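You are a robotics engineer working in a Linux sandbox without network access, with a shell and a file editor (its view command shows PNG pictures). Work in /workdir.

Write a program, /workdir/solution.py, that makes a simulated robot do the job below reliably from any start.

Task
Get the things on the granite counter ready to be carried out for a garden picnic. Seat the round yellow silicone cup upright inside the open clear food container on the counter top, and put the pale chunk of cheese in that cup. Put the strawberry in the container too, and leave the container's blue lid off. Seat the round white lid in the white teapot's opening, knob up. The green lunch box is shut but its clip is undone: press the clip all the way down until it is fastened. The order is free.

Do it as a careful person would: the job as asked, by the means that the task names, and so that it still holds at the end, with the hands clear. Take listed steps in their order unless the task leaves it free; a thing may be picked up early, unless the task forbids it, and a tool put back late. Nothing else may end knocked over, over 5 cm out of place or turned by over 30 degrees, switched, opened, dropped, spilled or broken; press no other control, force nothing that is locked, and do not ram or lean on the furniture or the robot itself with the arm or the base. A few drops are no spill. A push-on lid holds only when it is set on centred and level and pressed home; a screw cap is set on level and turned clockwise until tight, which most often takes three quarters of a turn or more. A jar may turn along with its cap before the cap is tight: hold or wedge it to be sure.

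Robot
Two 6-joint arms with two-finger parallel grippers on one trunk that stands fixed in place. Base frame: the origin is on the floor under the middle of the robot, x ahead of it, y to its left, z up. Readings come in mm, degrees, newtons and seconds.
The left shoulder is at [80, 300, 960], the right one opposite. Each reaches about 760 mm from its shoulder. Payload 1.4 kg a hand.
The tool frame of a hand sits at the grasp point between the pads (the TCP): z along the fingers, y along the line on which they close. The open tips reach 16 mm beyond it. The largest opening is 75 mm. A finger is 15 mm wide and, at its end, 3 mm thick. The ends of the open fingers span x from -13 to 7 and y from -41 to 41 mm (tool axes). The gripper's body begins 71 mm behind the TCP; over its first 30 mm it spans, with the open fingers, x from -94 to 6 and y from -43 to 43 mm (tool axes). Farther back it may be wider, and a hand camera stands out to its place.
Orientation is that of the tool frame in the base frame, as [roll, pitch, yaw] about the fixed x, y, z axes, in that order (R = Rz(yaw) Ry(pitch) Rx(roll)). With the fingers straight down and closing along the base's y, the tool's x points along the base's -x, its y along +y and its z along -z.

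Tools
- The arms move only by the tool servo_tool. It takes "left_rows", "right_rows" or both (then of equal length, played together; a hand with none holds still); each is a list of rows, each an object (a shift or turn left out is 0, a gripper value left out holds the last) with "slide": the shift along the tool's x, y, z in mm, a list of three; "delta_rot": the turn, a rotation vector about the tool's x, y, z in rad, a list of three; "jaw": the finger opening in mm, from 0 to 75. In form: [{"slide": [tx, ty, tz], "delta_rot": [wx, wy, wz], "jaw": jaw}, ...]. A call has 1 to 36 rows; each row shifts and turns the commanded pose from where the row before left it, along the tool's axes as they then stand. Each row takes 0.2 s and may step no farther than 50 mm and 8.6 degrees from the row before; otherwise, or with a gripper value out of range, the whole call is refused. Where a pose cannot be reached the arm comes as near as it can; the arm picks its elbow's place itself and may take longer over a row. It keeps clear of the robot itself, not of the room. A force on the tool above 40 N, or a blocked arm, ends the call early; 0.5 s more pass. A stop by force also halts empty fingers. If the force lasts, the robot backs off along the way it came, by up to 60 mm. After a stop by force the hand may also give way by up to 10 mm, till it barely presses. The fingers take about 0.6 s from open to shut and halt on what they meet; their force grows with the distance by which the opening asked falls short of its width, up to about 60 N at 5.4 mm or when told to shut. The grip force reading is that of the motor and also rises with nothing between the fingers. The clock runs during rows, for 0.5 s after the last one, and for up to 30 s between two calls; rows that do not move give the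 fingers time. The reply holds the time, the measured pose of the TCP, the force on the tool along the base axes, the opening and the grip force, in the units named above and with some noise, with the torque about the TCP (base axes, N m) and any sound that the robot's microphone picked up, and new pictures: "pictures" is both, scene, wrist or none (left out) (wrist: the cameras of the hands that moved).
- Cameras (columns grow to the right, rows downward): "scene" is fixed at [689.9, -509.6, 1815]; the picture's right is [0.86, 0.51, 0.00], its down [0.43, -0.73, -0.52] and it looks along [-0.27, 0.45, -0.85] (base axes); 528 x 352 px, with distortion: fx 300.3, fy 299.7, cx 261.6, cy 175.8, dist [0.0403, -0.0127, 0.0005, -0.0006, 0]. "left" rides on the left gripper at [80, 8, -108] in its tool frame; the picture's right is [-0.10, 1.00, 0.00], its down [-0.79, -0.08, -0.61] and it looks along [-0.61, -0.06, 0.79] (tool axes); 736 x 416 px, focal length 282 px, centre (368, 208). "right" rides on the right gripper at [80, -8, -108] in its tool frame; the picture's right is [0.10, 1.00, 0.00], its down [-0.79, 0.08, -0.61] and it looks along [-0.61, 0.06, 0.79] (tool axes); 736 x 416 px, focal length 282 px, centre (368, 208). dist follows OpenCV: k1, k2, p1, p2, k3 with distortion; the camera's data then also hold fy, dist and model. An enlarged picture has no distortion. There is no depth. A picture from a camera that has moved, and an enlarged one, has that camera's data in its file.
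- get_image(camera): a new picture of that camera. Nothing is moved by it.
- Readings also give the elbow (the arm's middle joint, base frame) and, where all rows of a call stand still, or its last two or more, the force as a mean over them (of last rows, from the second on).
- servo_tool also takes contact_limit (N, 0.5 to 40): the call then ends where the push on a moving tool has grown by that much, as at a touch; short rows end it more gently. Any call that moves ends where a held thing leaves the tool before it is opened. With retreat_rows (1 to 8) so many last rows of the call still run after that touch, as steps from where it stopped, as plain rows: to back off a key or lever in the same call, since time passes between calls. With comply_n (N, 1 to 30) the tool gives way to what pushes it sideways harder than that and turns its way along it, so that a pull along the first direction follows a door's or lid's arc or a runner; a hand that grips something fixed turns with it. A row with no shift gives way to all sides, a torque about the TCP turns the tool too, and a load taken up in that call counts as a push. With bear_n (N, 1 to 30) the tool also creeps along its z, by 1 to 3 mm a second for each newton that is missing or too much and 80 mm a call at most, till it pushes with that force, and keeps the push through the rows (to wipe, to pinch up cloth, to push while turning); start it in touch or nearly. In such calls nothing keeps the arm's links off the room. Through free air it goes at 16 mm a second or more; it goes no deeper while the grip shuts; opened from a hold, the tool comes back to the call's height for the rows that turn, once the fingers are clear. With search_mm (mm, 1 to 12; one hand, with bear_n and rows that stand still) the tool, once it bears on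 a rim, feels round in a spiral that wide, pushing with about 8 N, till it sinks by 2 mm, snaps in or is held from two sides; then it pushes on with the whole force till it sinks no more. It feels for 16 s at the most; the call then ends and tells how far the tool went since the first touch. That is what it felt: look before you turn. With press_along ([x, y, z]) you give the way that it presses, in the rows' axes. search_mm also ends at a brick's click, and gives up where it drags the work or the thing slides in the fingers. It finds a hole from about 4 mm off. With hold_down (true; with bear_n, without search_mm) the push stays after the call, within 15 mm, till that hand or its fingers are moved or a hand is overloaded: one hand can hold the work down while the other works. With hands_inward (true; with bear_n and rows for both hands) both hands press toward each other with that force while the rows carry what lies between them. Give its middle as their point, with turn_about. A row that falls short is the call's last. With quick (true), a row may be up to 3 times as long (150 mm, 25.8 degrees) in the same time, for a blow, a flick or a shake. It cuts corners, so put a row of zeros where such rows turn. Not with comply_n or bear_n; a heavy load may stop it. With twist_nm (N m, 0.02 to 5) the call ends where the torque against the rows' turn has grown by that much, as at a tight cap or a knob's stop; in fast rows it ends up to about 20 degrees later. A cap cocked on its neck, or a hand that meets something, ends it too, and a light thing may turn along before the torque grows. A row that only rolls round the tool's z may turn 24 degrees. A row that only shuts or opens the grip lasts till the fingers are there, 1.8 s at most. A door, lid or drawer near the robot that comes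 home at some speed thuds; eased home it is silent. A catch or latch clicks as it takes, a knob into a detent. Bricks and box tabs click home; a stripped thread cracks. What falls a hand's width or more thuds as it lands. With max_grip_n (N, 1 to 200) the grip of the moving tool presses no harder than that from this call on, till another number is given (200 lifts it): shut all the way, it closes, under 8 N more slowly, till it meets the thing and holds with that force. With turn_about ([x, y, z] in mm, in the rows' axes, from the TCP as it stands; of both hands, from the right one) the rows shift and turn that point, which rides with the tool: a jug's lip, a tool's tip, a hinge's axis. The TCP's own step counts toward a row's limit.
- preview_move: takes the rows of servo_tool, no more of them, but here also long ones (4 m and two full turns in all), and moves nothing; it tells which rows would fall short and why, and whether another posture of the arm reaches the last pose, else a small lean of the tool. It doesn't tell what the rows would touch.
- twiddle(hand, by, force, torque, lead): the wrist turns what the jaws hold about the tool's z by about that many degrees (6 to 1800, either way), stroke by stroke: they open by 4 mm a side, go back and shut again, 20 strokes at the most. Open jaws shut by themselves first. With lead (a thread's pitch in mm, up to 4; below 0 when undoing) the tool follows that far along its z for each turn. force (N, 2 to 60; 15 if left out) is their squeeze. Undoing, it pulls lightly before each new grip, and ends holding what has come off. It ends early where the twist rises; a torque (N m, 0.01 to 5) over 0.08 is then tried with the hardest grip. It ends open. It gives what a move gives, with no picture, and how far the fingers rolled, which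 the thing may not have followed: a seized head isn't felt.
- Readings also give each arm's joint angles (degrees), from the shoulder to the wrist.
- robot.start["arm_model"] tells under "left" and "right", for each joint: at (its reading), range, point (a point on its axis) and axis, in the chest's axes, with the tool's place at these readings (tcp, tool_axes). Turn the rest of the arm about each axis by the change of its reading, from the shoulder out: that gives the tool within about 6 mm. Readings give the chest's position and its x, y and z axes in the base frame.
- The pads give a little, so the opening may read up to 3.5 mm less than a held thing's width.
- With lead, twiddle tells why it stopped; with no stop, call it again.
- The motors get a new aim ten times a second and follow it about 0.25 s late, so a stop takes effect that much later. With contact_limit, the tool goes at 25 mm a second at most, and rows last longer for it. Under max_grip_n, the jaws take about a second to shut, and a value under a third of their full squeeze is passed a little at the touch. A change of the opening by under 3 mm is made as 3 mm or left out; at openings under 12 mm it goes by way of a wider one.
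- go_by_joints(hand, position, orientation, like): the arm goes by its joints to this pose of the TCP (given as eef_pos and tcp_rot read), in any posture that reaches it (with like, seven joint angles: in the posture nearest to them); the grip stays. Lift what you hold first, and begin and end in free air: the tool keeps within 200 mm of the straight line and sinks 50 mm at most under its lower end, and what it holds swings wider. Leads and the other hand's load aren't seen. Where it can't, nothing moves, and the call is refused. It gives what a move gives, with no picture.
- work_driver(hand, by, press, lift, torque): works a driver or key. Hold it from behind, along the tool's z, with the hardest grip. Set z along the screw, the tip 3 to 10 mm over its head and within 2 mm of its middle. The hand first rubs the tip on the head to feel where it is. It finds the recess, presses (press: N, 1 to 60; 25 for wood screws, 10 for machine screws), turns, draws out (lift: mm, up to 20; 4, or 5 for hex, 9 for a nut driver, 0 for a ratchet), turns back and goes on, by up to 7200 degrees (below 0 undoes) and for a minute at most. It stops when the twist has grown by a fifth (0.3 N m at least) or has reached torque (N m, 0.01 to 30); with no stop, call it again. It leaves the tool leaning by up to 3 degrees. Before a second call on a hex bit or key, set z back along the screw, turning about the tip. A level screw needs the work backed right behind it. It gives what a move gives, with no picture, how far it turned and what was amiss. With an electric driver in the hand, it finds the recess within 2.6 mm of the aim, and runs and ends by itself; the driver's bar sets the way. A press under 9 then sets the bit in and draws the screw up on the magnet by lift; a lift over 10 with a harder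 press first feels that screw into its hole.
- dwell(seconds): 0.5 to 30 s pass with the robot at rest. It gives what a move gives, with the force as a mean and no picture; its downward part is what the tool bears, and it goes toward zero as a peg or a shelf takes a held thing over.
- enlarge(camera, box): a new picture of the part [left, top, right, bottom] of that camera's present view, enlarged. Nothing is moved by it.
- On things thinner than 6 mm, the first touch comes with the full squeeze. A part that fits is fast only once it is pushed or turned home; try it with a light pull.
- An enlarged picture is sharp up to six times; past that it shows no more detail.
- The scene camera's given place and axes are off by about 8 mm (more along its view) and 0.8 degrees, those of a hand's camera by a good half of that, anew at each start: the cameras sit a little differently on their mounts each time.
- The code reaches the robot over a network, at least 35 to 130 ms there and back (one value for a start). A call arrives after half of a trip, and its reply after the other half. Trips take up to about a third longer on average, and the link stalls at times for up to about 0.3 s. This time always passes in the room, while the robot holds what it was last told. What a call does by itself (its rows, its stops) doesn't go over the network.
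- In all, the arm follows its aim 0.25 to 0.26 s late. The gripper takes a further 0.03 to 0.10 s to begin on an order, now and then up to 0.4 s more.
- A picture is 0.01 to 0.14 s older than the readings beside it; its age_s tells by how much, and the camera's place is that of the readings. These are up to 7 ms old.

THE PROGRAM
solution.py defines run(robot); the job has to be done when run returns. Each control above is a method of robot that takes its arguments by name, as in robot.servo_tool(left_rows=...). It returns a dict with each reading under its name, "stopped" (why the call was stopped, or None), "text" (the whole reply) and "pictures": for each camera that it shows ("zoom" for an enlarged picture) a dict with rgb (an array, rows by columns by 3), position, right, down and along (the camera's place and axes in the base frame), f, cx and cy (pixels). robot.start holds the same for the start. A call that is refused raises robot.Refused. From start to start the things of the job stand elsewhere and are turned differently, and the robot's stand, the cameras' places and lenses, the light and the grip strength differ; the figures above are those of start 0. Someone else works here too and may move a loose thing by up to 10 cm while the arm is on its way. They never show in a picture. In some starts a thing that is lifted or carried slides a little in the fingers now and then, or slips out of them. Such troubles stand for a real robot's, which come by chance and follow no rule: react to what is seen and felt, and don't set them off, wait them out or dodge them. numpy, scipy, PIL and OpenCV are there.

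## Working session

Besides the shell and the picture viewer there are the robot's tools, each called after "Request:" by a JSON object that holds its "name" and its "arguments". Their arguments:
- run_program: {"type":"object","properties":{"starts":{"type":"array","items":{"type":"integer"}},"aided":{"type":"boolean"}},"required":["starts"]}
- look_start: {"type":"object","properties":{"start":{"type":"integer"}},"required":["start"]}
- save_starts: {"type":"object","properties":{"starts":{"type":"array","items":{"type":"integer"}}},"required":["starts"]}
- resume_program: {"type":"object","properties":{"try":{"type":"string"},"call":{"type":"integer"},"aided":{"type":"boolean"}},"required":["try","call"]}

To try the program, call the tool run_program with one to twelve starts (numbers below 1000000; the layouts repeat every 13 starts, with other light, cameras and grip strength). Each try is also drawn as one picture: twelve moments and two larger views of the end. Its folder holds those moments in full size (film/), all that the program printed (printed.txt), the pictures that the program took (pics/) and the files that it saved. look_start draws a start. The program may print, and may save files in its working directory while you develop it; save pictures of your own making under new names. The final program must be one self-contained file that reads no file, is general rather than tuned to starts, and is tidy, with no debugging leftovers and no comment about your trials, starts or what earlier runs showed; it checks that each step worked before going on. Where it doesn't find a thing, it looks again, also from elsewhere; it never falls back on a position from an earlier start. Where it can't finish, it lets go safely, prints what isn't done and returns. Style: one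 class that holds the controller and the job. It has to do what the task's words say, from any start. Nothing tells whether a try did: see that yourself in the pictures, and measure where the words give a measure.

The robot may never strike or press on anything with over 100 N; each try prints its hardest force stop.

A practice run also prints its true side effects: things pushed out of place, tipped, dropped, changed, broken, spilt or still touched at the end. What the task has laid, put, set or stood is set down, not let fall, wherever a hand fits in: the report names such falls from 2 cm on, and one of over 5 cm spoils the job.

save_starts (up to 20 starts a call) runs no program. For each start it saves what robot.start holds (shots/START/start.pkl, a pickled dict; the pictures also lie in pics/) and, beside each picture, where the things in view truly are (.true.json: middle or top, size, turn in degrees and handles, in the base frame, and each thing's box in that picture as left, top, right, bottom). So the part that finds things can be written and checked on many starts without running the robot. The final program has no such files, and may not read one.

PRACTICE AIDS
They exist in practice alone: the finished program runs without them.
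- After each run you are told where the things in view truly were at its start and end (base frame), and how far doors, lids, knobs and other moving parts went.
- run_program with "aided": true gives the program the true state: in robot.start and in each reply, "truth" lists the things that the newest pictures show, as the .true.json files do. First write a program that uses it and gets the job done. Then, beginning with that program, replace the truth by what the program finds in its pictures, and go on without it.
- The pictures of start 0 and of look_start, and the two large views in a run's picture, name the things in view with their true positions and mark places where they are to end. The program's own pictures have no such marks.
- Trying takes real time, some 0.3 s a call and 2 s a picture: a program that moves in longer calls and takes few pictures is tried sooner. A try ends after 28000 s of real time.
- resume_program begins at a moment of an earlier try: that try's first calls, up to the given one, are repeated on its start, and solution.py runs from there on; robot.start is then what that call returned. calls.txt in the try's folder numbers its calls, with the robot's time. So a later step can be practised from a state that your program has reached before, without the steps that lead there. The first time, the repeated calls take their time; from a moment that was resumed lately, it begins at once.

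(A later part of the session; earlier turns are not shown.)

```bash
cd /workdir; wc -l dev/core.py; sed -n 1,330p dev/core.py
```

```text
1583 dev/core.py
"""Gets the picnic things on the granite counter ready, by sight and touch."""
from contextlib import contextmanager, suppress
from types import SimpleNamespace

import cv2
import numpy as np
from scipy import ndimage, optimize
from scipy.spatial.transform import Rotation

TOP = 914.0                                    # height of the counter top, mm
UP = np.array([0.0, 0.0, 1.0])
SIDE = {'left': 1, 'right': -1}
OTHER = {'left': 'right', 'right': 'left'}

# The arm. Joints, in degrees: swing, shoulder, elbow, wrist pitch, lean, roll.
SHOULDER = {'left': np.array([60.0, 300, 960]), 'right': np.array([60.0, -300, 960])}
HUB, UPPER_ARM, FOREARM, WRIST, ELBOW_SET = 20.0, 264.0, 252.3, 73.8, 13.8
TOOL = np.array([44.1, 0, 166.7])
STIFFNESS = np.array([80, 80, 80, 10, 10, 10])  # of the joints, N m a radian
PLAY = np.array([.13, .04, 0, 0, .05, .03])     # of the joints' gears, degrees either way
PARK = (20, 5, 70, 86, 0, 0)
SURVEY = ((-5, 12, 62, 86, 0, 0), (-30, 15, 52, 86, 0, 0), (-15, 25, 25, 75, 0, 90),
          (-10, 25, 25, 75, 0, -90), (-25, 32, 42, 80, 0, 0))
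# Spread of an arm's errors: joints, base shift, base turn, tool shift, tool turn, sag.
ARM_SPREAD = np.array([1, 1, 1.5, 3, 2, 3, 10, 5, 5, .5, .7, .6, .7, .9, 2.5, .3, .4, 1.3, .7, .7, .7, .4])

# A finger in the tool frame: its thickness along z, and its back edge.
FINGER_Z = np.array([-62, -46, -40, -30, -20, -10, 0, 8, 16.0])
FINGER_THICK = np.array([23.5, 22.6, 20.1, 15.8, 11.5, 7.3, 5.5, 4, 2.5])
BACK_X = np.array([-94, -70, -40, -30, -20, -10, -4.0])
BACK_Z = np.array([-71, -55, -23, -10.9, 1.6, 10.4, 14.9])

# Maps of the counter top: cell to base frame, and size.
FINE, FINE_SIZE = np.array([[1.5, 0, 270], [0, 1.5, -650], [0, 0, 1]]), (480, 868)
COARSE, COARSE_SIZE = np.array([[4.0, 0, 270], [0, 4, -650], [0, 0, 1]]), (180, 326)
CELLS = np.dstack(np.meshgrid(*map(np.arange, COARSE_SIZE))) * COARSE[0, 0] + COARSE[:2, 2]


def turn(axis, degrees):
    """Rotation matrices about one coordinate axis."""
    a = np.radians(np.asarray(degrees, float))
    R = np.zeros(a.shape + (3, 3))
    i, j = (axis + 1) % 3, (axis + 2) % 3
    R[..., axis, axis] = 1
    R[..., i, i] = R[..., j, j] = np.cos(a)
    R[..., j, i] = np.sin(a)
    R[..., i, j] = -np.sin(a)
    return R


def spin(degrees):
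    """Rotation matrices from rotation vectors."""
    return Rotation.from_rotvec(np.array(degrees, float), degrees=True).as_matrix()


def unspin(R):
    return Rotation.from_matrix(R).as_rotvec(degrees=True)


def flip(R):
    return np.swapaxes(R, -1, -2)


def aimed(heading, tilt, roll=0):
    """The tool with its fingers tilted from straight down toward a heading."""
    return turn(2, heading) @ turn(1, 180 - np.asarray(tilt, float)) @ turn(2, roll)


def tilt_of(R):
    return np.degrees(np.arccos(np.clip(-R[..., 2, 2], -1, 1)))


def norm(v):
    return np.linalg.norm(v, axis=-1)


def links(hand, q):
    """Shoulder, elbow, wrist, hand root, and the tool's place and axes."""
    q = np.asarray(q, float)
    swing = turn(2, q[..., 0])
    shoulder = SHOULDER[hand] + swing[..., 0] * HUB
    elbow = shoulder + (swing @ turn(1, q[..., 1]))[..., 2] * UPPER_ARM
    wrist = elbow + (swing @ turn(1, q[..., 1] + q[..., 2] - ELBOW_SET))[..., 2] * FOREARM
    pitched = swing @ turn(1, q[..., 1:4].sum(-1))
    root = wrist + pitched[..., 2] * WRIST
    R = pitched @ turn(0, q[..., 4]) @ turn(2, q[..., 5])
    return shoulder, elbow, wrist, root, root + R @ TOOL, R


def joints(hand, p, R):
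    """The joint angles for a tool pose, and the mm of reach to spare."""
    root = p - R @ TOOL - SHOULDER[hand]
    swing = np.degrees(np.arctan2(root[..., 1], root[..., 0]))
    M = flip(turn(2, swing)) @ R
    lean = -np.degrees(np.arcsin(np.clip(M[..., 1, 2], -1, 1)))
    roll = np.degrees(np.arctan2(M[..., 1, 0], M[..., 1, 1]))
    pitch = (np.arctan2(M[..., 0, 2], M[..., 2, 2]) + 1) % (2 * np.pi) - 1
    out = norm(root[..., :2]) - HUB - WRIST * np.sin(pitch)
    up = root[..., 2] - WRIST * np.cos(pitch)
    span = np.hypot(out, up)
    bend = np.arccos(np.clip((span ** 2 - UPPER_ARM ** 2 - FOREARM ** 2) / (2 * UPPER_ARM * FOREARM), -1, 1))
    shoulder = np.degrees(np.arctan2(out, up) - np.arctan2(FOREARM * np.sin(bend), UPPER_ARM + FOREARM * np.cos(bend)))
    elbow = np.degrees(bend) + ELBOW_SET
    q = np.stack([swing, shoulder, elbow, np.degrees(pitch) - shoulder - elbow, lean, roll], -1)
    return q, UPPER_ARM + FOREARM - span


def bent_pose(hand, q, errors):
    """Where the tool truly is at these joint readings, given the arm's errors."""
    shoulder, elbow, wrist, root, _, R = links(hand, q)
    swing, weight = turn(2, q[..., 0]), root + R @ [30, 0, 70]
    sag = np.zeros(q.shape)
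    for i, (joint, axis, arm) in enumerate(((shoulder, 0, 400), (elbow, 0, 300), (wrist, 0, 120), (root, 1, 40))):
        sag[..., i + 1] = errors[18 + i] * ((weight - joint) * swing[..., axis]).sum(-1) / arm
    p, R = links(hand, q + errors[:6] + sag)[4:]
    base = spin(errors[9:12])
    p = (p + R @ errors[12:15] - SHOULDER[hand]) @ base.T + SHOULDER[hand] + errors[6:9]
    return p, base @ R @ spin(errors[15:18])


def shape(cue, profile, core=(0, 0), wall=0, top=(), extras=(), radius=0, heights=()):
    """A thing whose outside lies `profile` (offset, height) off a rectangle of half sides `core`.

    It holds its hull's points, a table of distances to it and balls (x, y, z, r) for what sticks out.
    `radius` and `heights` tell where its bulk is, `cue` which colour cue shows its outline.
    """
    profile = np.array(profile, float)
    a = np.linspace(0, np.pi / 2, 7 if core[0] else 13)
    hull = np.unique(np.vstack([np.c_[i * (core[0] + r * np.cos(a)), j * (core[1] + r * np.sin(a)), np.full(len(a), z)]
                                for r, z in profile for i in (1, -1) for j in (1, -1)]).round(3), axis=0)
    inside = np.maximum(profile[::-1] - [wall, 0], [0, wall]) if wall else np.reshape(top, (-1, 2))
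    section = np.vstack([[-200, -200], [profile[0, 0], -200], profile, inside])
    section = np.vstack([section, [-200, section[-1, 1]]])
    solid = cv2.fillPoly(np.zeros((640, 640), np.uint8), [((section + 100) * 2).round().astype(np.int32)], 1)
    distance = (ndimage.distance_transform_edt(1 - solid) - ndimage.distance_transform_edt(solid)) / 2
    extras = np.reshape(extras, (-1, 4))
    return SimpleNamespace(cue=cue, hull=hull, core=np.array(core), distance=distance, extras=extras,
                           rough=hull[::len(hull) // 40 + 1], extent=np.r_[norm(hull), norm(extras[:, :3]) + extras[:, 3]].max(),
                           radius=radius, heights=heights, yaws=range(0, 180, 10) if core[0] else (0,))


def distance_to(thing, local):
    """The distance of points, given in a thing's own frame, from that thing."""
    d = abs(local[..., :2]) - thing.core
    offset = norm(np.maximum(d, 0)) + np.minimum(d.max(-1), 0)
    cell = ((np.stack([local[..., 2], offset]) + 100) * 2 + .5).clip(0, 639).astype(int)
    distance = thing.distance[cell[0], cell[1]]
    for ball in thing.extras:
        distance = np.minimum(distance, norm(local - ball[:3]) - ball[3])
    return distance


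def standing(x, y, yaw=0.0, height=0.0):
    """The pose of a thing that stands level: the middle of its foot, its tilts about x and y, and its yaw."""
    return np.array([x, y, TOP + height, 0, 0, yaw])


def axes_of(at):
    return spin(at[..., 3:] * [1, 1, 0]) @ turn(2, at[..., 5])


def pose_of(p, A):
    """The pose of a thing at this place with these axes."""
    axis = np.cross(UP, A[:, 2])
    tilt = axis / (norm(axis) + 1e-9) * np.degrees(np.arctan2(norm(axis), A[2, 2]))
    rest = spin(-tilt) @ A
    return np.r_[p, tilt[:2], np.degrees(np.arctan2(rest[1, 0], rest[0, 0]))]


def placed(points, at):
    """A thing's points when it is at this pose, or at each of these."""
    return points @ flip(axes_of(at)) + at[..., None, :3]


def mapped(H, points):
    w = points @ H[:, :2].T + H[:, 2]
    return w[..., :2] / w[..., 2:]


def project(view, points):
    d = (points - view.p) @ view.C
    return d[..., :2] / np.maximum(d[..., 2:], 1) * view.K[0, 0] + view.K[:2, 2]


def plane_to_picture(view, height=0.0, nudge=None):
    """Homography from a level plane over the counter to the picture."""
    p, C = (view.p, view.C) if nudge is None else (view.p + nudge[:3], spin(nudge[3:]) @ view.C)
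    return view.K @ C.T @ np.array([[1, 0, -p[0]], [0, 1, -p[1]], [0, 0, TOP + height - p[2]]])


def sample(image, pixels):
    u = pixels.astype(np.float32)
    return cv2.remap(image, u[..., 0], u[..., 1], cv2.INTER_LINEAR)


def blur(image, sigma):
    return cv2.GaussianBlur(image.astype(np.float32), (0, 0), sigma)


def ramp(values, low, high):
    return np.clip((values - low) / (high - low), 0, 1).astype(np.float32)


THINGS = {
    'box': shape('green', [(10, 0), (14.5, 6.3), (14.5, 69.3), (12.7, 73.3)], core=(90.3, 54.4), radius=85, heights=(25, 60),
                 extras=[(x, y, 62, 14) for x in (-14, 0, 14) for y in (76, 92)] + [(x, 72, 48, 10) for x in (40, 60, 80)]),
    'cup': shape('yellow', [(21.4, 0), (33.8, 30.5)], wall=2, radius=26, heights=(12, 22)),
    'berry': shape('red', [(14 * np.sin(a), 11.7 - 11.7 * np.cos(a)) for a in np.linspace(.2, 2.94, 8)],
                   extras=[(0, 0, 18, 11)], radius=11, heights=(12,)),
    'cheese': shape('pale', [(1, 0), (2, 2), (2, 24), (1, 26)], core=(17, 14), radius=17, heights=(13,)),
    'teapot': shape('cool', [(45.4, 0), (52.9, 10), (60.7, 25), (67.9, 40), (71, 55), (70.2, 70), (66.3, 85), (63.3, 95),
                             (58.9, 104), (50, 111), (41.8, 117.8)], radius=55, heights=(25, 55, 85),
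                    extras=[(x, 0, z, r) for x, z, r in (
                        (88, 98, 9), (98, 95, 9), (106, 89, 9), (113, 80, 9), (116, 70, 9), (114, 60, 9), (108, 50, 9),
                        (91, 35, 9), (-90, 52, 17), (-99, 62, 14), (-104, 75, 12), (-108, 87, 11), (-116, 101, 9), (-124, 115, 8))]),
    'lid': shape('cool', [(37, 0), (43.8, 8.5), (42.8, 10.5), (30, 18), (12, 24)], radius=36, heights=(13,),
                 top=[(6, 26), (6, 30), (10, 33), (10, 37), (6, 40)]),
    'container': shape('cool', [(22, 0), (29, 50), (29, 57.5)], core=(34.5, 22.3), wall=3, radius=45, heights=(12, 45)),
}


def pinches(depth, *sites):
    """Tool poses in a thing's frame that close on sites (spot, normal, width), the tips so deep under the spot."""
    z = np.linspace(16, -60, 153)
    outline = np.r_[np.c_[0 * z + 6.5, 0 * z, z], np.c_[np.interp(z, BACK_Z, BACK_X), 0 * z, z], np.linspace([6.5, 0, 16], [-4, 0, 16], 22)]
    found = []
    for spot, normal, width in sites:
        normal = normal / norm(normal)
        down = normal * normal[2] - UP
        down /= norm(down)
        for angle in range(0, 86, 5):
            along, _, deep = turn(1, -angle) @ outline.T
            section = along[abs(deep - deep.max() + depth) < .5]
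            middle = [min((section.min() + section.max()) / 2, section.min() + 10), 0, deep.max() - depth]
            for y in (normal, -normal):
                R = np.c_[np.cross(y, down), y, down]
                found.append((spot - R @ middle, R @ turn(1, -angle), -down, width))
    p, R, out, width = map(np.array, zip(*found))
    return SimpleNamespace(p=p, R=R, out=out, width=width)


def handling(pinch, squeeze, wide, narrow, host=None, rest=0, spots=None, lean=0, over=0):
    """How a thing is moved: its pinches, their force and the jaws' play before and after them.

    It belongs in `host`, `rest` mm over its foot. It is carried `over` mm above that foot, and may be let go
    within the bounds `spots` of the host's frame, leaning by up to `lean` degrees.
    """
    return SimpleNamespace(**locals())


HANDLING = {
    'lid': handling(pinches(7, ([0, 0, 35], [0, 1, 0], 20)), 30, 24, 14,
                    'teapot', 109, ((0, 0), (0, 0), (110.5, 110.5)), 0, 135),
    'berry': handling(pinches(7, ([0, 0, 13], [0, 1, 0], 28)), 1.5, 24, 4,
                      'container', 3, ((-40, 40), (-28, 28), (5, 18)), 10, 76),
    'cup': handling(pinches(12, ([32.8, 0, 30.5], [.93, 0, -.37], 3)), 8, 22, 10,
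                    'container', 3, ((-23, 23), (-11, 11), (7, 14)), 5, 78),
    'cheese': handling(pinches(9, ([0, 0, 17], [0, 1, 0], 32), ([0, 0, 17], [1, 0, 0], 38)), 2.5, 24, 5,
                       'cup', 18, ((-2, 2), (-2, 2), (19, 27)), 10, 73),
    'container': handling(pinches(18, *[([x, 50 * s, 57.5], [0, s, -.1], 3) for x in (-22, 0, 22) for s in (1, -1)],
                                  *[([62 * s, 0, 57.5], [s, 0, -.1], 3) for s in (1, -1)]), 20, 22, 12)}


class Trouble(Exception):
    """Something is not as the plan needs it."""


class Picnic:
    """The controller of both arms and the job."""

    def __init__(self, robot):
        self.robot = robot
        self.reply = robot.start
        self.errors = {hand: np.zeros(len(ARM_SPREAD)) for hand in SIDE}
        self.lag = {hand: np.zeros(6) for hand in SIDE}
        self.fixes = {hand: [] for hand in SIDE}
        self.mount = {}
        self.white = {}
        self.texture = np.zeros(FINE_SIZE[::-1], np.float32)
        self.cover = np.zeros(FINE_SIZE[::-1], np.float32)
        self.edge = None
        self.at = {}
        self.doubted = set()
        self.held = None
        self.home = None
        self.clicks = 0
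        self.firmness = 27
        self.chance = np.random.default_rng(0)

    # ---------------------------------------------------------------- moving

    def reading(self, hand):
        """The tool's pose as the motors tell it."""
        roll, pitch, yaw = self.reply[hand + '_tcp_rot']
        return np.array(self.reply[hand + '_eef_pos'], float), turn(2, yaw) @ turn(1, pitch) @ turn(0, roll)

    def posture(self, hand):
        return joints(hand, *self.reading(hand))[0]

    def gap(self, hand):
        return self.reply[hand + '_finger_gap']

    def pose(self, hand):
        """The tool's true pose."""
        return bent_pose(hand, self.posture(hand) - self.lag[hand], self.errors[hand])

    def order_for(self, hand, p, R):
        """The pose to ask for so that the tool truly gets to (p, R)."""
        ask_p, ask_R = p, R
        for _ in range(3):
            q = joints(hand, ask_p, ask_R)[0]
            plain_p, plain_R = links(hand, q)[4:]
            true_p, true_R = bent_pose(hand, q, self.errors[hand])
            ask_p, ask_R = p + plain_p - true_p, R @ flip(true_R) @ plain_R
        return ask_p, ask_R

    def play(self, hand, rows, **options):
        """Send rows; tells whether they ran to their end."""
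        for i in range(0, len(rows), 36):
            q = self.posture(hand)
            self.reply = self.robot.servo_tool(**{hand + '_rows': rows[i:i + 36]}, **options)
            self.lag[hand] = np.clip(self.lag[hand] + self.posture(hand) - q, -PLAY, PLAY)
            self.clicks += any(line.startswith('heard') and 'click' in line for line in self.reply['text'].splitlines())
            stop = self.reply['stopped']
            if stop and ('left the tool' not in stop or self.held and not self.feels_held()):
                raise Trouble(stop)
            if stop or 'out of reach' in self.reply['text']:
                return False
        return True
```

```bash
cd /workdir; sed -n 330,700p dev/core.py
```

```text
    @staticmethod
    def rows(places, axes, jaw=None):
        """The steps from each of these poses to the next."""
        rows = [{'slide': (R0.T @ (p - p0)).tolist(), 'delta_rot': np.radians(unspin(R0.T @ R)).tolist()}
                for p0, R0, p, R in zip(places, axes, places[1:], axes[1:])]
        if jaw is not None:
            rows[0]['jaw'] = float(jaw)
        return rows

    def follow(self, hand, places, axes, jaw=None):
        """Take the tool from where it is read through these poses, and let it come to rest."""
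        p, R = self.reading(hand)
        return self.play(hand, self.rows([p, *places], [R, *axes], jaw) + [{}] * min(len(places) // 3, 4))

    def line(self, hand, p, R=None, step=20):
        """Move straight to a true pose."""
        for _ in range(3):
            p0, R0 = self.pose(hand)
            w = np.zeros(3) if R is None else unspin(R0.T @ R)
            count = int(max(norm(p - p0) / step, norm(w) / 5)) + 1
            t = np.arange(1, count + 1)[:, None] / count
            if self.follow(hand, *self.order_for(hand, p0 + (p - p0) * t, R0 @ spin(w * t))):
                break

    def reach(self, hand, p, R, within):
        """Move by the joints to a true pose, and mend what their friction leaves of the way."""
        for _ in range(2):
            here, axes = self.pose(hand)
            if norm(here - p) > 8 or norm(unspin(axes.T @ R)) > 2:
                self.swing(hand, self.slack(hand, p, R)[0], 18)
        if self.mend(hand, p, within) > within + 8:
            raise Trouble('the hand did not get to its place')

    def mend(self, hand, p, within, give=np.inf):
        """Bring the tool to a true place with the wrist at rest; gives how far off it stays.

        Where it stays `give` mm behind on its way down, something bears it, and the push is taken back.
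        """
        behind = []
        for i in range(12):
            way = p - self.pose(hand)[0]
            if norm(way * [1, 1, .6]) < within * (1 + i / 12):
                break
            if sum(behind[1:]) > give:
                self.shift(hand, sum(behind) * UP, 2)
                break
            self.shift(hand, way, 3)
            behind.append(self.pose(hand)[0][2] - p[2])
        return norm(p - self.pose(hand)[0])

    def lift(self, hand, way):
        """Raise the tool by the swing and the shoulder alone, so that it does not stray as the other joints reverse."""
        p = self.pose(hand)[0] + way
        for _ in range(3):
            way = p - self.pose(hand)[0]
            if way[2] > 6:
                self.shift(hand, way, 2)

    def shift(self, hand, way, count):
        """Ask so many of the first joints for a short move of the tool."""
        q = self.posture(hand)
        p = bent_pose(hand, q + .1 * np.eye(count + 1, 6, -1), self.errors[hand])[0]
        J = (p[1:] - p[0]) / .1
        q[:count] += np.linalg.solve(J @ J.T + .3 * np.eye(count), J @ way)
        self.swing(hand, q, 6 if way[2] < 0 else 12)

    @staticmethod
    def between(hand, q0, q1, step=32):
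        """Postures from q0 to q1 in steps that one row can make."""
        p, R = links(hand, np.linspace(q0, q1, 21))[4:]
        count = 20 * max(norm(np.diff(p, axis=0)).max(), norm(unspin(flip(R[:-1]) @ R[1:])).max() * 4.6) / step
        return np.linspace(q0, q1, int(count) + 2)[1:]

    def swing(self, hand, q, step=32, jaw=None):
        """Move by the joints to a posture."""
        return self.follow(hand, *links(hand, self.between(hand, self.posture(hand), q, step))[4:], jaw)

    def jaws(self, hand, opening, **options):
        return self.play(hand, [{'jaw': float(opening)}, {}, {}, {}], **options)

    @staticmethod
    def mirrored(hand, q):
        s = SIDE[hand]
        return np.array(q, float) * [s, 1, 1, 1, s, s]

    # -------------------------------------------------------------- planning

    def slack(self, hand, p, R):
        """The postures for true poses, and how far (mm or degrees) they are from the arm's limits."""
        q, spare = joints(hand, *self.order_for(hand, p, R))
        limits = np.stack([spare - 6, 88 - abs(q[..., 3]), 85 - abs(q[..., 4]), 116 - abs(q[..., 5]), 160 - q[..., 2], q[..., 1] + 40])
        return q, limits.min(0)

    def hand_balls(self, hand):
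        """Points in the tool frame that outline the shut fingers, and balls (x, y, z, r) that fill the rest of the hand."""
        z = np.r_[16:-40:-4, -40:-63:-7]
        thick, back = np.interp(z, FINGER_Z, FINGER_THICK), np.interp(z, BACK_Z, BACK_X)
        fingers = np.vstack([np.c_[x, side * (y + .01), z] for side in (1, -1)
                             for x, y in ((6.5 + 0 * z, 0 * z), (6.5 + 0 * z, thick), (back, 0 * z), (back, thick / 2 + 1.5))])
        origin, C = self.mount[hand]
        camera = (origin + [80, 8 * SIDE[hand], -108]) / 2 - 15 * C[:, 2]
        body = [(x, y, z, 14) for x in (-6, -30, -55, -80) for y in (-31, 0, 31) for z in (-72, -92)]
        body += [(-44, 0, z, 36) for z in (-125, -150, -175)]
        body += [(*camera + C @ [x, y, z], 3) for x in (-12, 12) for y in (-12, 12) for z in (-12, 0, 12)]
        body += [(*(camera * t + np.array([0, 0, -115]) * (1 - t)), 8) for t in (0, .2, .4, .6)]
        return fingers, np.array(body)

    def room(self, points, skip=()):
        """The distance of points from the counter, the cabinet over it and the things."""
        ahead, over = self.edge - points[..., 0], points[..., 2] - TOP
        room = np.hypot(np.maximum(ahead, 0), np.maximum(over, 0)) + np.minimum(np.maximum(ahead, over), 0)
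        room = np.minimum(room + 30 * ('counter' in skip), np.maximum(ahead + 280, 430 - over))
        for name, at in self.at.items():
            if name not in skip:
                offset = points - at[:3]
                near = np.einsum('...i,...i', offset, offset) < (THINGS[name].extent + 60) ** 2
                room[near] = np.minimum(room[near], distance_to(THINGS[name], offset[near] @ axes_of(at)))
        return room

    def clearance(self, hand, p, R, gap, gripped=()):
        """How far the fingers, and how far the rest of the arm, keep off everything at true poses."""
        fingers, body = self.hand_balls(hand)
        _, elbow, wrist = links(hand, joints(hand, p, R)[0])[:3]
        arm = wrist[..., None, :] + (elbow - wrist)[..., None, :] * np.linspace(0, .8, 6)[:, None]
        spread = np.sign(fingers[:, 1:2]) * (R[..., 1] * np.reshape(gap, (-1, 1)) / 2).reshape(p.shape)[..., None, :]
        near = self.room(fingers @ flip(R) + p[..., None, :] + spread, gripped).min(-1)
        far = (self.room(body[:, :3] @ flip(R) + p[..., None, :]) - body[:, 3]).min(-1)
        return near, np.minimum(far, self.room(arm).min(-1) - 42)

    def risk(self, hand, p, R, gap, out, gripped):
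        """How tight it is for the hand to be at these poses and to leave them along `out`."""
        q, slack = self.slack(hand, p, R)
        risk = np.where(slack > 0, 6 * np.exp(-slack.clip(0) / 6) + (q[:, 4] / 60) ** 2 + (q[:, 5] / 120) ** 2, np.inf)
        risk += (tilt_of(R) / 70 - .3) ** 2
        for height in (0, 25):
            within = np.flatnonzero(risk < 100)
            for i in np.array_split(within, len(within) // 1000 + 1):
                if len(i):
                    fingers, body = self.clearance(hand, p[i] + height * out[i], R[i], gap[i], (gripped, 'counter'))
                    risk[i] += (8 * np.exp(-fingers / 2.5) + 8 * np.exp(-body / 6)) / (1 + height / 10)
        return risk

    def stances(self, hand, name, pinch, poses, play):
        """The tool's poses for each pinch of a thing at each of these poses, and their risks."""
        A = axes_of(poses)
        p, R, out = placed(pinch.p, poses), A[:, None] @ pinch.R, pinch.out @ flip(A)
        gap = np.tile(pinch.width + play, len(A))
        risk = self.risk(hand, p.reshape(-1, 3), R.reshape(-1, 3, 3), gap, out.reshape(-1, 3), name)
        return SimpleNamespace(p=p, R=R, out=out, risk=risk.reshape(len(A), -1))

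    def own_risk(self, name, poses):
        """How near a thing comes to the others on its way down to these poses."""
        points = placed(THINGS[name].rough, poses)
        room = np.minimum(*(self.room(points + height * UP, (name, 'counter')).min(1) for height in (8, 18)))
        return 6 * np.exp(-room / 2.5)

    def raised(self, hand, p, R, height, back=0.0, lean=45):
        """A pose so much higher and back along the fingers, tilted (by `lean` at most) or drawn in as the reach needs it."""
        p = p + height * UP - back * R[:, 2]
        outward = np.r_[(p - SHOULDER[hand])[:2], 0]
        outward /= norm(outward)
        extra, inward = (g.ravel() for g in np.meshgrid(np.arange(0, lean + 1, 1.5), np.arange(0, 181, 10)))
        places, axes = p - inward[:, None] * outward, spin(extra[:, None] * np.cross(outward, UP)) @ R
        slack = self.slack(hand, places, axes)[1]
        best = np.argmin(extra + inward + 100 * np.maximum(5 - slack, 0))
        return places[best], axes[best]

    def nodded(self, hand, p, R, height):
        """The pose so much higher from which the shoulder alone brings the tool down to the given one."""
        q = self.slack(hand, p, R)[0]
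        q[1] -= np.degrees(height / (norm((p - SHOULDER[hand])[:2]) - HUB))
        return bent_pose(hand, q, self.errors[hand])

    def hover(self, hand, p, R, height):
        """A pose over and before the given one from which the camera sees both the work and the granite."""
        axis = np.cross(UP, R[:, 2])
        axis /= norm(axis) + 1e-9
        back = np.clip(2.5 * (tilt_of(R) - 30), 0, 50) * np.cross(axis, UP)
        return self.raised(hand, p - back, spin(max(tilt_of(R) - 42, 0) * axis) @ R, height, lean=3)

    def sighted(self, hand):
        """Whether the hand points down enough for its camera to see the counter."""
        return tilt_of(self.pose(hand)[1]) < 62

    def way_to(self, hand, q, gap):
        """The postures along the first of some ways to q that keeps well clear of everything."""
        q0 = self.posture(hand)
        ends = [bent_pose(hand, end, self.errors[hand]) for end in (q0, q)]
        ways = [[q]]
        for height in (30, 60, 110, 170):
            first, last = (self.slack(hand, *self.raised(hand, *end, height, height / 4))[0] for end in ends)
            ways += [[first, q], [last, q], [first, last, q]]
        ways.append([first, np.r_[first[0], -5, 70, 80, 0, first[5] / 2], np.r_[last[0], -5, 70, 80, 0, last[5] / 2], last, q])
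        tried = []
        for way in ways:
            path = np.vstack([self.between(hand, a, b) for a, b in zip([q0] + way, way)])
            p, R = bent_pose(hand, np.vstack([q0, path]), self.errors[hand])
            room = np.minimum(*self.clearance(hand, p, R, gap))
            if self.held and self.held.hand == hand:
                load = THINGS[self.held.name].rough @ self.held.axes.T + self.held.place
                room = np.minimum(room, self.room(load @ flip(R) + p[:, None]).min(1))
            wanted = np.minimum(25, np.minimum(room[0] + norm(p - p[0]) / 5, room[-1] + norm(p - p[-1]) / 5) - 3)
            tried.append(((wanted - room).max(), path))
            if tried[-1][0] <= 0:
                break
        return min(tried, key=lambda way: way[0])[1]

    def travel(self, hand, q, jaw=None):
        """Go to a posture round all that is in the way."""
        for _ in range(2):
            if self.follow(hand, *links(hand, self.way_to(hand, q, max(self.gap(hand), jaw or 0)))[4:], jaw=jaw):
                return
        raise Trouble('the arm did not get to its place')

    def park(self, hand):
        if abs(self.posture(hand) - self.mirrored(hand, PARK)).max() > 12:
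            self.travel(hand, self.mirrored(hand, PARK))

    def go(self, hand, p, R, jaw=None):
        """Travel to a true pose, with the other arm out of the way."""
        self.park(OTHER[hand])
        self.travel(hand, self.slack(hand, p, R)[0], jaw)

    def vantage(self, target, distance, steep, used=()):
        """A hand, a free pose from which its camera sees a spot, and its heading there, unlike those used."""
        heading, dip, away, roll = (g.ravel() for g in np.meshgrid(
            np.arange(-105, 106, 15), steep + np.arange(-20, 11, 5), distance * np.array([.8, 1, 1.25]), np.arange(-105, 106, 15)))
        gaze = aimed(heading, 90 - dip, roll)
        R = gaze @ turn(1, 20)
        cost = ((dip - steep) / 10) ** 2 + (5 * np.log(away / distance)) ** 2 + 10 * (dip < 5)
        for other in used:
            cost += 8 * np.exp(-((heading - other) / 40) ** 2)
        choices = []
        for hand in SIDE:
            p = target - away[:, None] * gaze[:, :, 2] - R @ self.mount[hand][0]
            q, slack = self.slack(hand, p, R)
            own = cost + (norm(q - self.posture(hand)) / 130) ** 2 + 4 * np.exp(-slack.clip(-50) / 5) + 1e3 * (p[:, 0] < 250)
            best = np.argsort(own)[:200]
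            room = np.minimum(*self.clearance(hand, p[best], R[best], self.gap(hand)))
            own[best] += np.maximum(25 - room, 0) + 30 * bool(self.held and self.held.hand == hand)
            i = best[own[best].argmin()]
            choices.append((own[i], hand, p[i], R[i], heading[i]))
        return min(choices, key=lambda choice: choice[0])[1:]

    # ------------------------------------------------- knowing where the hands are

    def snap(self, hand):
        return self.robot.get_image(camera=hand)['pictures'][hand]

    def calibrate(self, hand, shots):
        """Find the camera's seat on the hand from the fingers' edges in (picture, opening) shots."""
        picture = shots[0][0]
        C = spin(unspin(self.reading(hand)[1].T @ np.c_[picture['right'], picture['down'], picture['along']]))
        origin, centre = np.array([80, 8 * SIDE[hand], -108.0]), np.array([picture['cx'], picture['cy']]) - .5

        def pixels(points, shift, twist=(0, 0, 0)):
            d = ((points - origin) @ C - shift) @ spin(twist)
            return d[..., :2] / d[..., 2:] * picture['f'] + centre

        z, x = np.linspace(14, -45, 30), np.linspace(-4, -40, 20)
        outlines = []
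        for shot, gap in shots:
            outer = np.c_[np.full(30, 6.3), gap / 2 + np.interp(z, FINGER_Z, FINGER_THICK), z]
            inner = np.c_[x, gap / 2 - .7 - .052 * x, np.interp(x, BACK_X, BACK_Z)]
            tip = np.array([[6.5, gap / 2 + .8, 16], [6.5, gap / 2 + 1.2, 16]])
            points, normals = [], []
            for side in (1, -1):
                for curve, outward in ((outer, side), (inner, -side), (tip, 0)):
                    points.append(curve * [1, side, 1])
                    n = np.gradient(pixels(points[-1], 0), axis=0)[:, ::-1] * [1, -1]
                    normals.append(n / norm(n)[:, None] * np.sign(n[:, :1]) * outward if outward else [[0, -1]] * 2)
            outlines.append((np.vstack(points), np.vstack(normals), blur(np.sqrt(shot['rgb'].max(2) * 1.0), .7)))
        across = np.arange(-12, 12.1, .6)
        shifts = np.stack(np.meshgrid(across, across, np.arange(-24, 25, 1.5)), -1).reshape(-1, 41, 1, 3)
        scores = np.zeros(shifts.shape[:2])
        for points, n, grey in outlines:
            u = pixels(points[::2], shifts).reshape(len(shifts), -1, 2)
            step = 2 * np.tile(n[::2], (41, 1))
            scores += np.clip(sample(grey, u + step) - sample(grey, u - step), -1, 2).reshape(len(shifts), 41, -1).mean(2)
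        seat = np.r_[shifts.reshape(-1, 3)[scores.argmax()], 0, 0, 0]
        for reach in (4, 2, 2):
            t, seen = np.arange(-reach, reach + .01, .1), []
            for points, n, grey in outlines:
                u = pixels(points, seat[:3], seat[3:])[:, None] + n[:, None] * t[:, None]
                rise = sample(grey ** 2, u + .7 * n[:, None]) - sample(grey ** 2, u - .7 * n[:, None])
                i = rise.argmax(1)
                ok = (rise.max(1) > 8) & (i > 0) & (i < len(t) - 1)
                seen.append((points[ok], u[ok, i[ok]], n[ok]))
            points, u, n = map(np.vstack, zip(*seen))
            seat = optimize.least_squares(
                lambda s: np.r_[((pixels(points, s[:3], s[3:]) - u) * n).sum(1), s[:3] / 8, s[3:] / .6],
                seat, loss='soft_l1', f_scale=.4).x
        self.mount[hand] = origin + C @ seat[:3], C @ spin(seat[3:])

    def view_of(self, hand, picture):
        """A hand camera's picture with the camera's likely pose and the hand masked out."""
        p, R = self.pose(hand)
        origin, C = self.mount[hand]
        K = np.array([[picture['f'], 0, picture['cx'] - .5], [0, picture['f'], picture['cy'] - .5], [0, 0, 1]])
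        view = SimpleNamespace(hand=hand, q=self.posture(hand) - self.lag[hand], rgb=picture['rgb'], K=K,
                               p=p + R @ origin, C=R @ C, sure=False)
        g = self.gap(hand) / 2
        finger = np.array([[7, g - 1, 17], [7, g + 3, 17], [-5, g - 1, 16], [7, g + 24, -46], [7, g + 24, -62],
                           [-40, g + 24, -62], [-70, g, -55], [-22, g - 1, 2], [7, g, -62]])
        body = np.array([[7, -50, -53], [7, 50, -53], [-60, 50, -110], [-60, -50, -110]])
        free = np.full(view.rgb.shape[:2], 255, np.uint8)
        for part in (finger, finger * [1, -1, 1], body):
            cv2.fillConvexPoly(free, cv2.convexHull(project(view, part @ R.T + p).astype(np.int32)), 0)
        view.free = cv2.erode(free, np.ones((5, 5), np.uint8))
        view.grey = np.log(view.rgb.mean(2, dtype=np.float32) + 10)
        return view

    @staticmethod
    def flatten(view, image, grid, size, height=0.0):
        """A picture drawn as a map of a level plane, and the mm that one of its pixels covers there."""
        H = plane_to_picture(view, height) @ grid
        flat = cv2.warpPerspective(image, H, size, flags=cv2.WARP_INVERSE_MAP | cv2.INTER_LINEAR,
                                   borderMode=cv2.BORDER_REPLICATE)
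        free = cv2.warpPerspective(view.free, H, size, flags=cv2.WARP_INVERSE_MAP) > 0
        dx = (grid[0, 0] * np.arange(size[0]) + grid[0, 2] - view.p[0]).astype(np.float32)
        dy = (grid[1, 1] * np.arange(size[1]) + grid[1, 2] - view.p[1]).astype(np.float32)[:, None]
        drop = max(view.p[2] - TOP - height, 1e-3)
        depth = dx * view.C[0, 2] + dy * view.C[1, 2] - drop * view.C[2, 2]
        grain = depth * np.sqrt(dx * dx + dy * dy + drop ** 2) / drop / view.K[0, 0]
        return flat, np.where(free & (depth > 20), grain, 1e6)

    def speckle(self, view):
        """The granite's pattern as this view shows it from above, and its weight."""
        flat, grain = self.flatten(view, view.grey, FINE, FINE_SIZE)
        flat = blur(flat, .7) - blur(flat, 4)
        usable = grain < 5
        return (flat / (np.sqrt(blur(flat * flat, 5)) + .02) * usable).astype(np.float32), \
            (usable / (1 + grain ** 2)).astype(np.float32)

    @staticmethod
    def match(first, second, search, most=150):
        """Places on two maps of the granite that show the same spot."""
        half, s = 12, int(search / FINE[0, 0])
        shared = ((first[1] > 0) & (second[1] > 0)).astype(np.uint8)
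        shared = cv2.erode(shared, np.ones((2 * half + 1,) * 2, np.uint8), borderValue=0)
        step = int(np.clip(np.sqrt(shared.sum() / most), 7, 20))
        padded, found = np.pad(second[0], s), []
        for j, i in np.argwhere(shared[::step, ::step]) * step:
            c = cv2.matchTemplate(padded[j - half:j + half + 2 * s + 1, i - half:i + half + 2 * s + 1],
                                  first[0][j - half:j + half + 1, i - half:i + half + 1], cv2.TM_CCOEFF_NORMED)
            _, best, _, (x, y) = cv2.minMaxLoc(c)
            if best > .5 and 0 < x < 2 * s and 0 < y < 2 * s:
                peak_x, peak_y = 2 * best - c[y, x - 1] - c[y, x + 1], 2 * best - c[y - 1, x] - c[y + 1, x]
                if min(peak_x, peak_y) > .04:
                    found.append([i, j, i + x - s + (c[y, x + 1] - c[y, x - 1]) / 2 / peak_x,
                                  j + y - s + (c[y + 1, x] - c[y - 1, x]) / 2 / peak_y])
        if len(found) < 10:
            return None
        a, b = mapped(FINE, np.array(found)[:, :2]), mapped(FINE, np.array(found)[:, 2:])
        H, agree = cv2.findHomography(a, b, cv2.RANSAC, 2.5, maxIters=5000)
        return None if H is None or agree.sum() < 10 else (a[agree[:, 0] > 0], b[agree[:, 0] > 0])

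    def knit(self, views):
        """Move the views' poses till all of them show one and the same counter top."""
        expected = [(view.p, view.C) for view in views]
        pull = np.array([1 / 8] * 3 + [1 / 3] * 3) ** 2
        for search in (60, 25, 5):
            maps, ties = [self.speckle(view) for view in views], []
            for i in range(len(views)):
                for j in range(i):
                    pair = self.match(maps[i], maps[j], search)
                    if pair:
                        ties.append((i, j, mapped(plane_to_picture(views[i]), pair[0]),
                                     mapped(plane_to_picture(views[j]), pair[1])))
            for slack in (5, 5, 5, 1, 1, 1):
```

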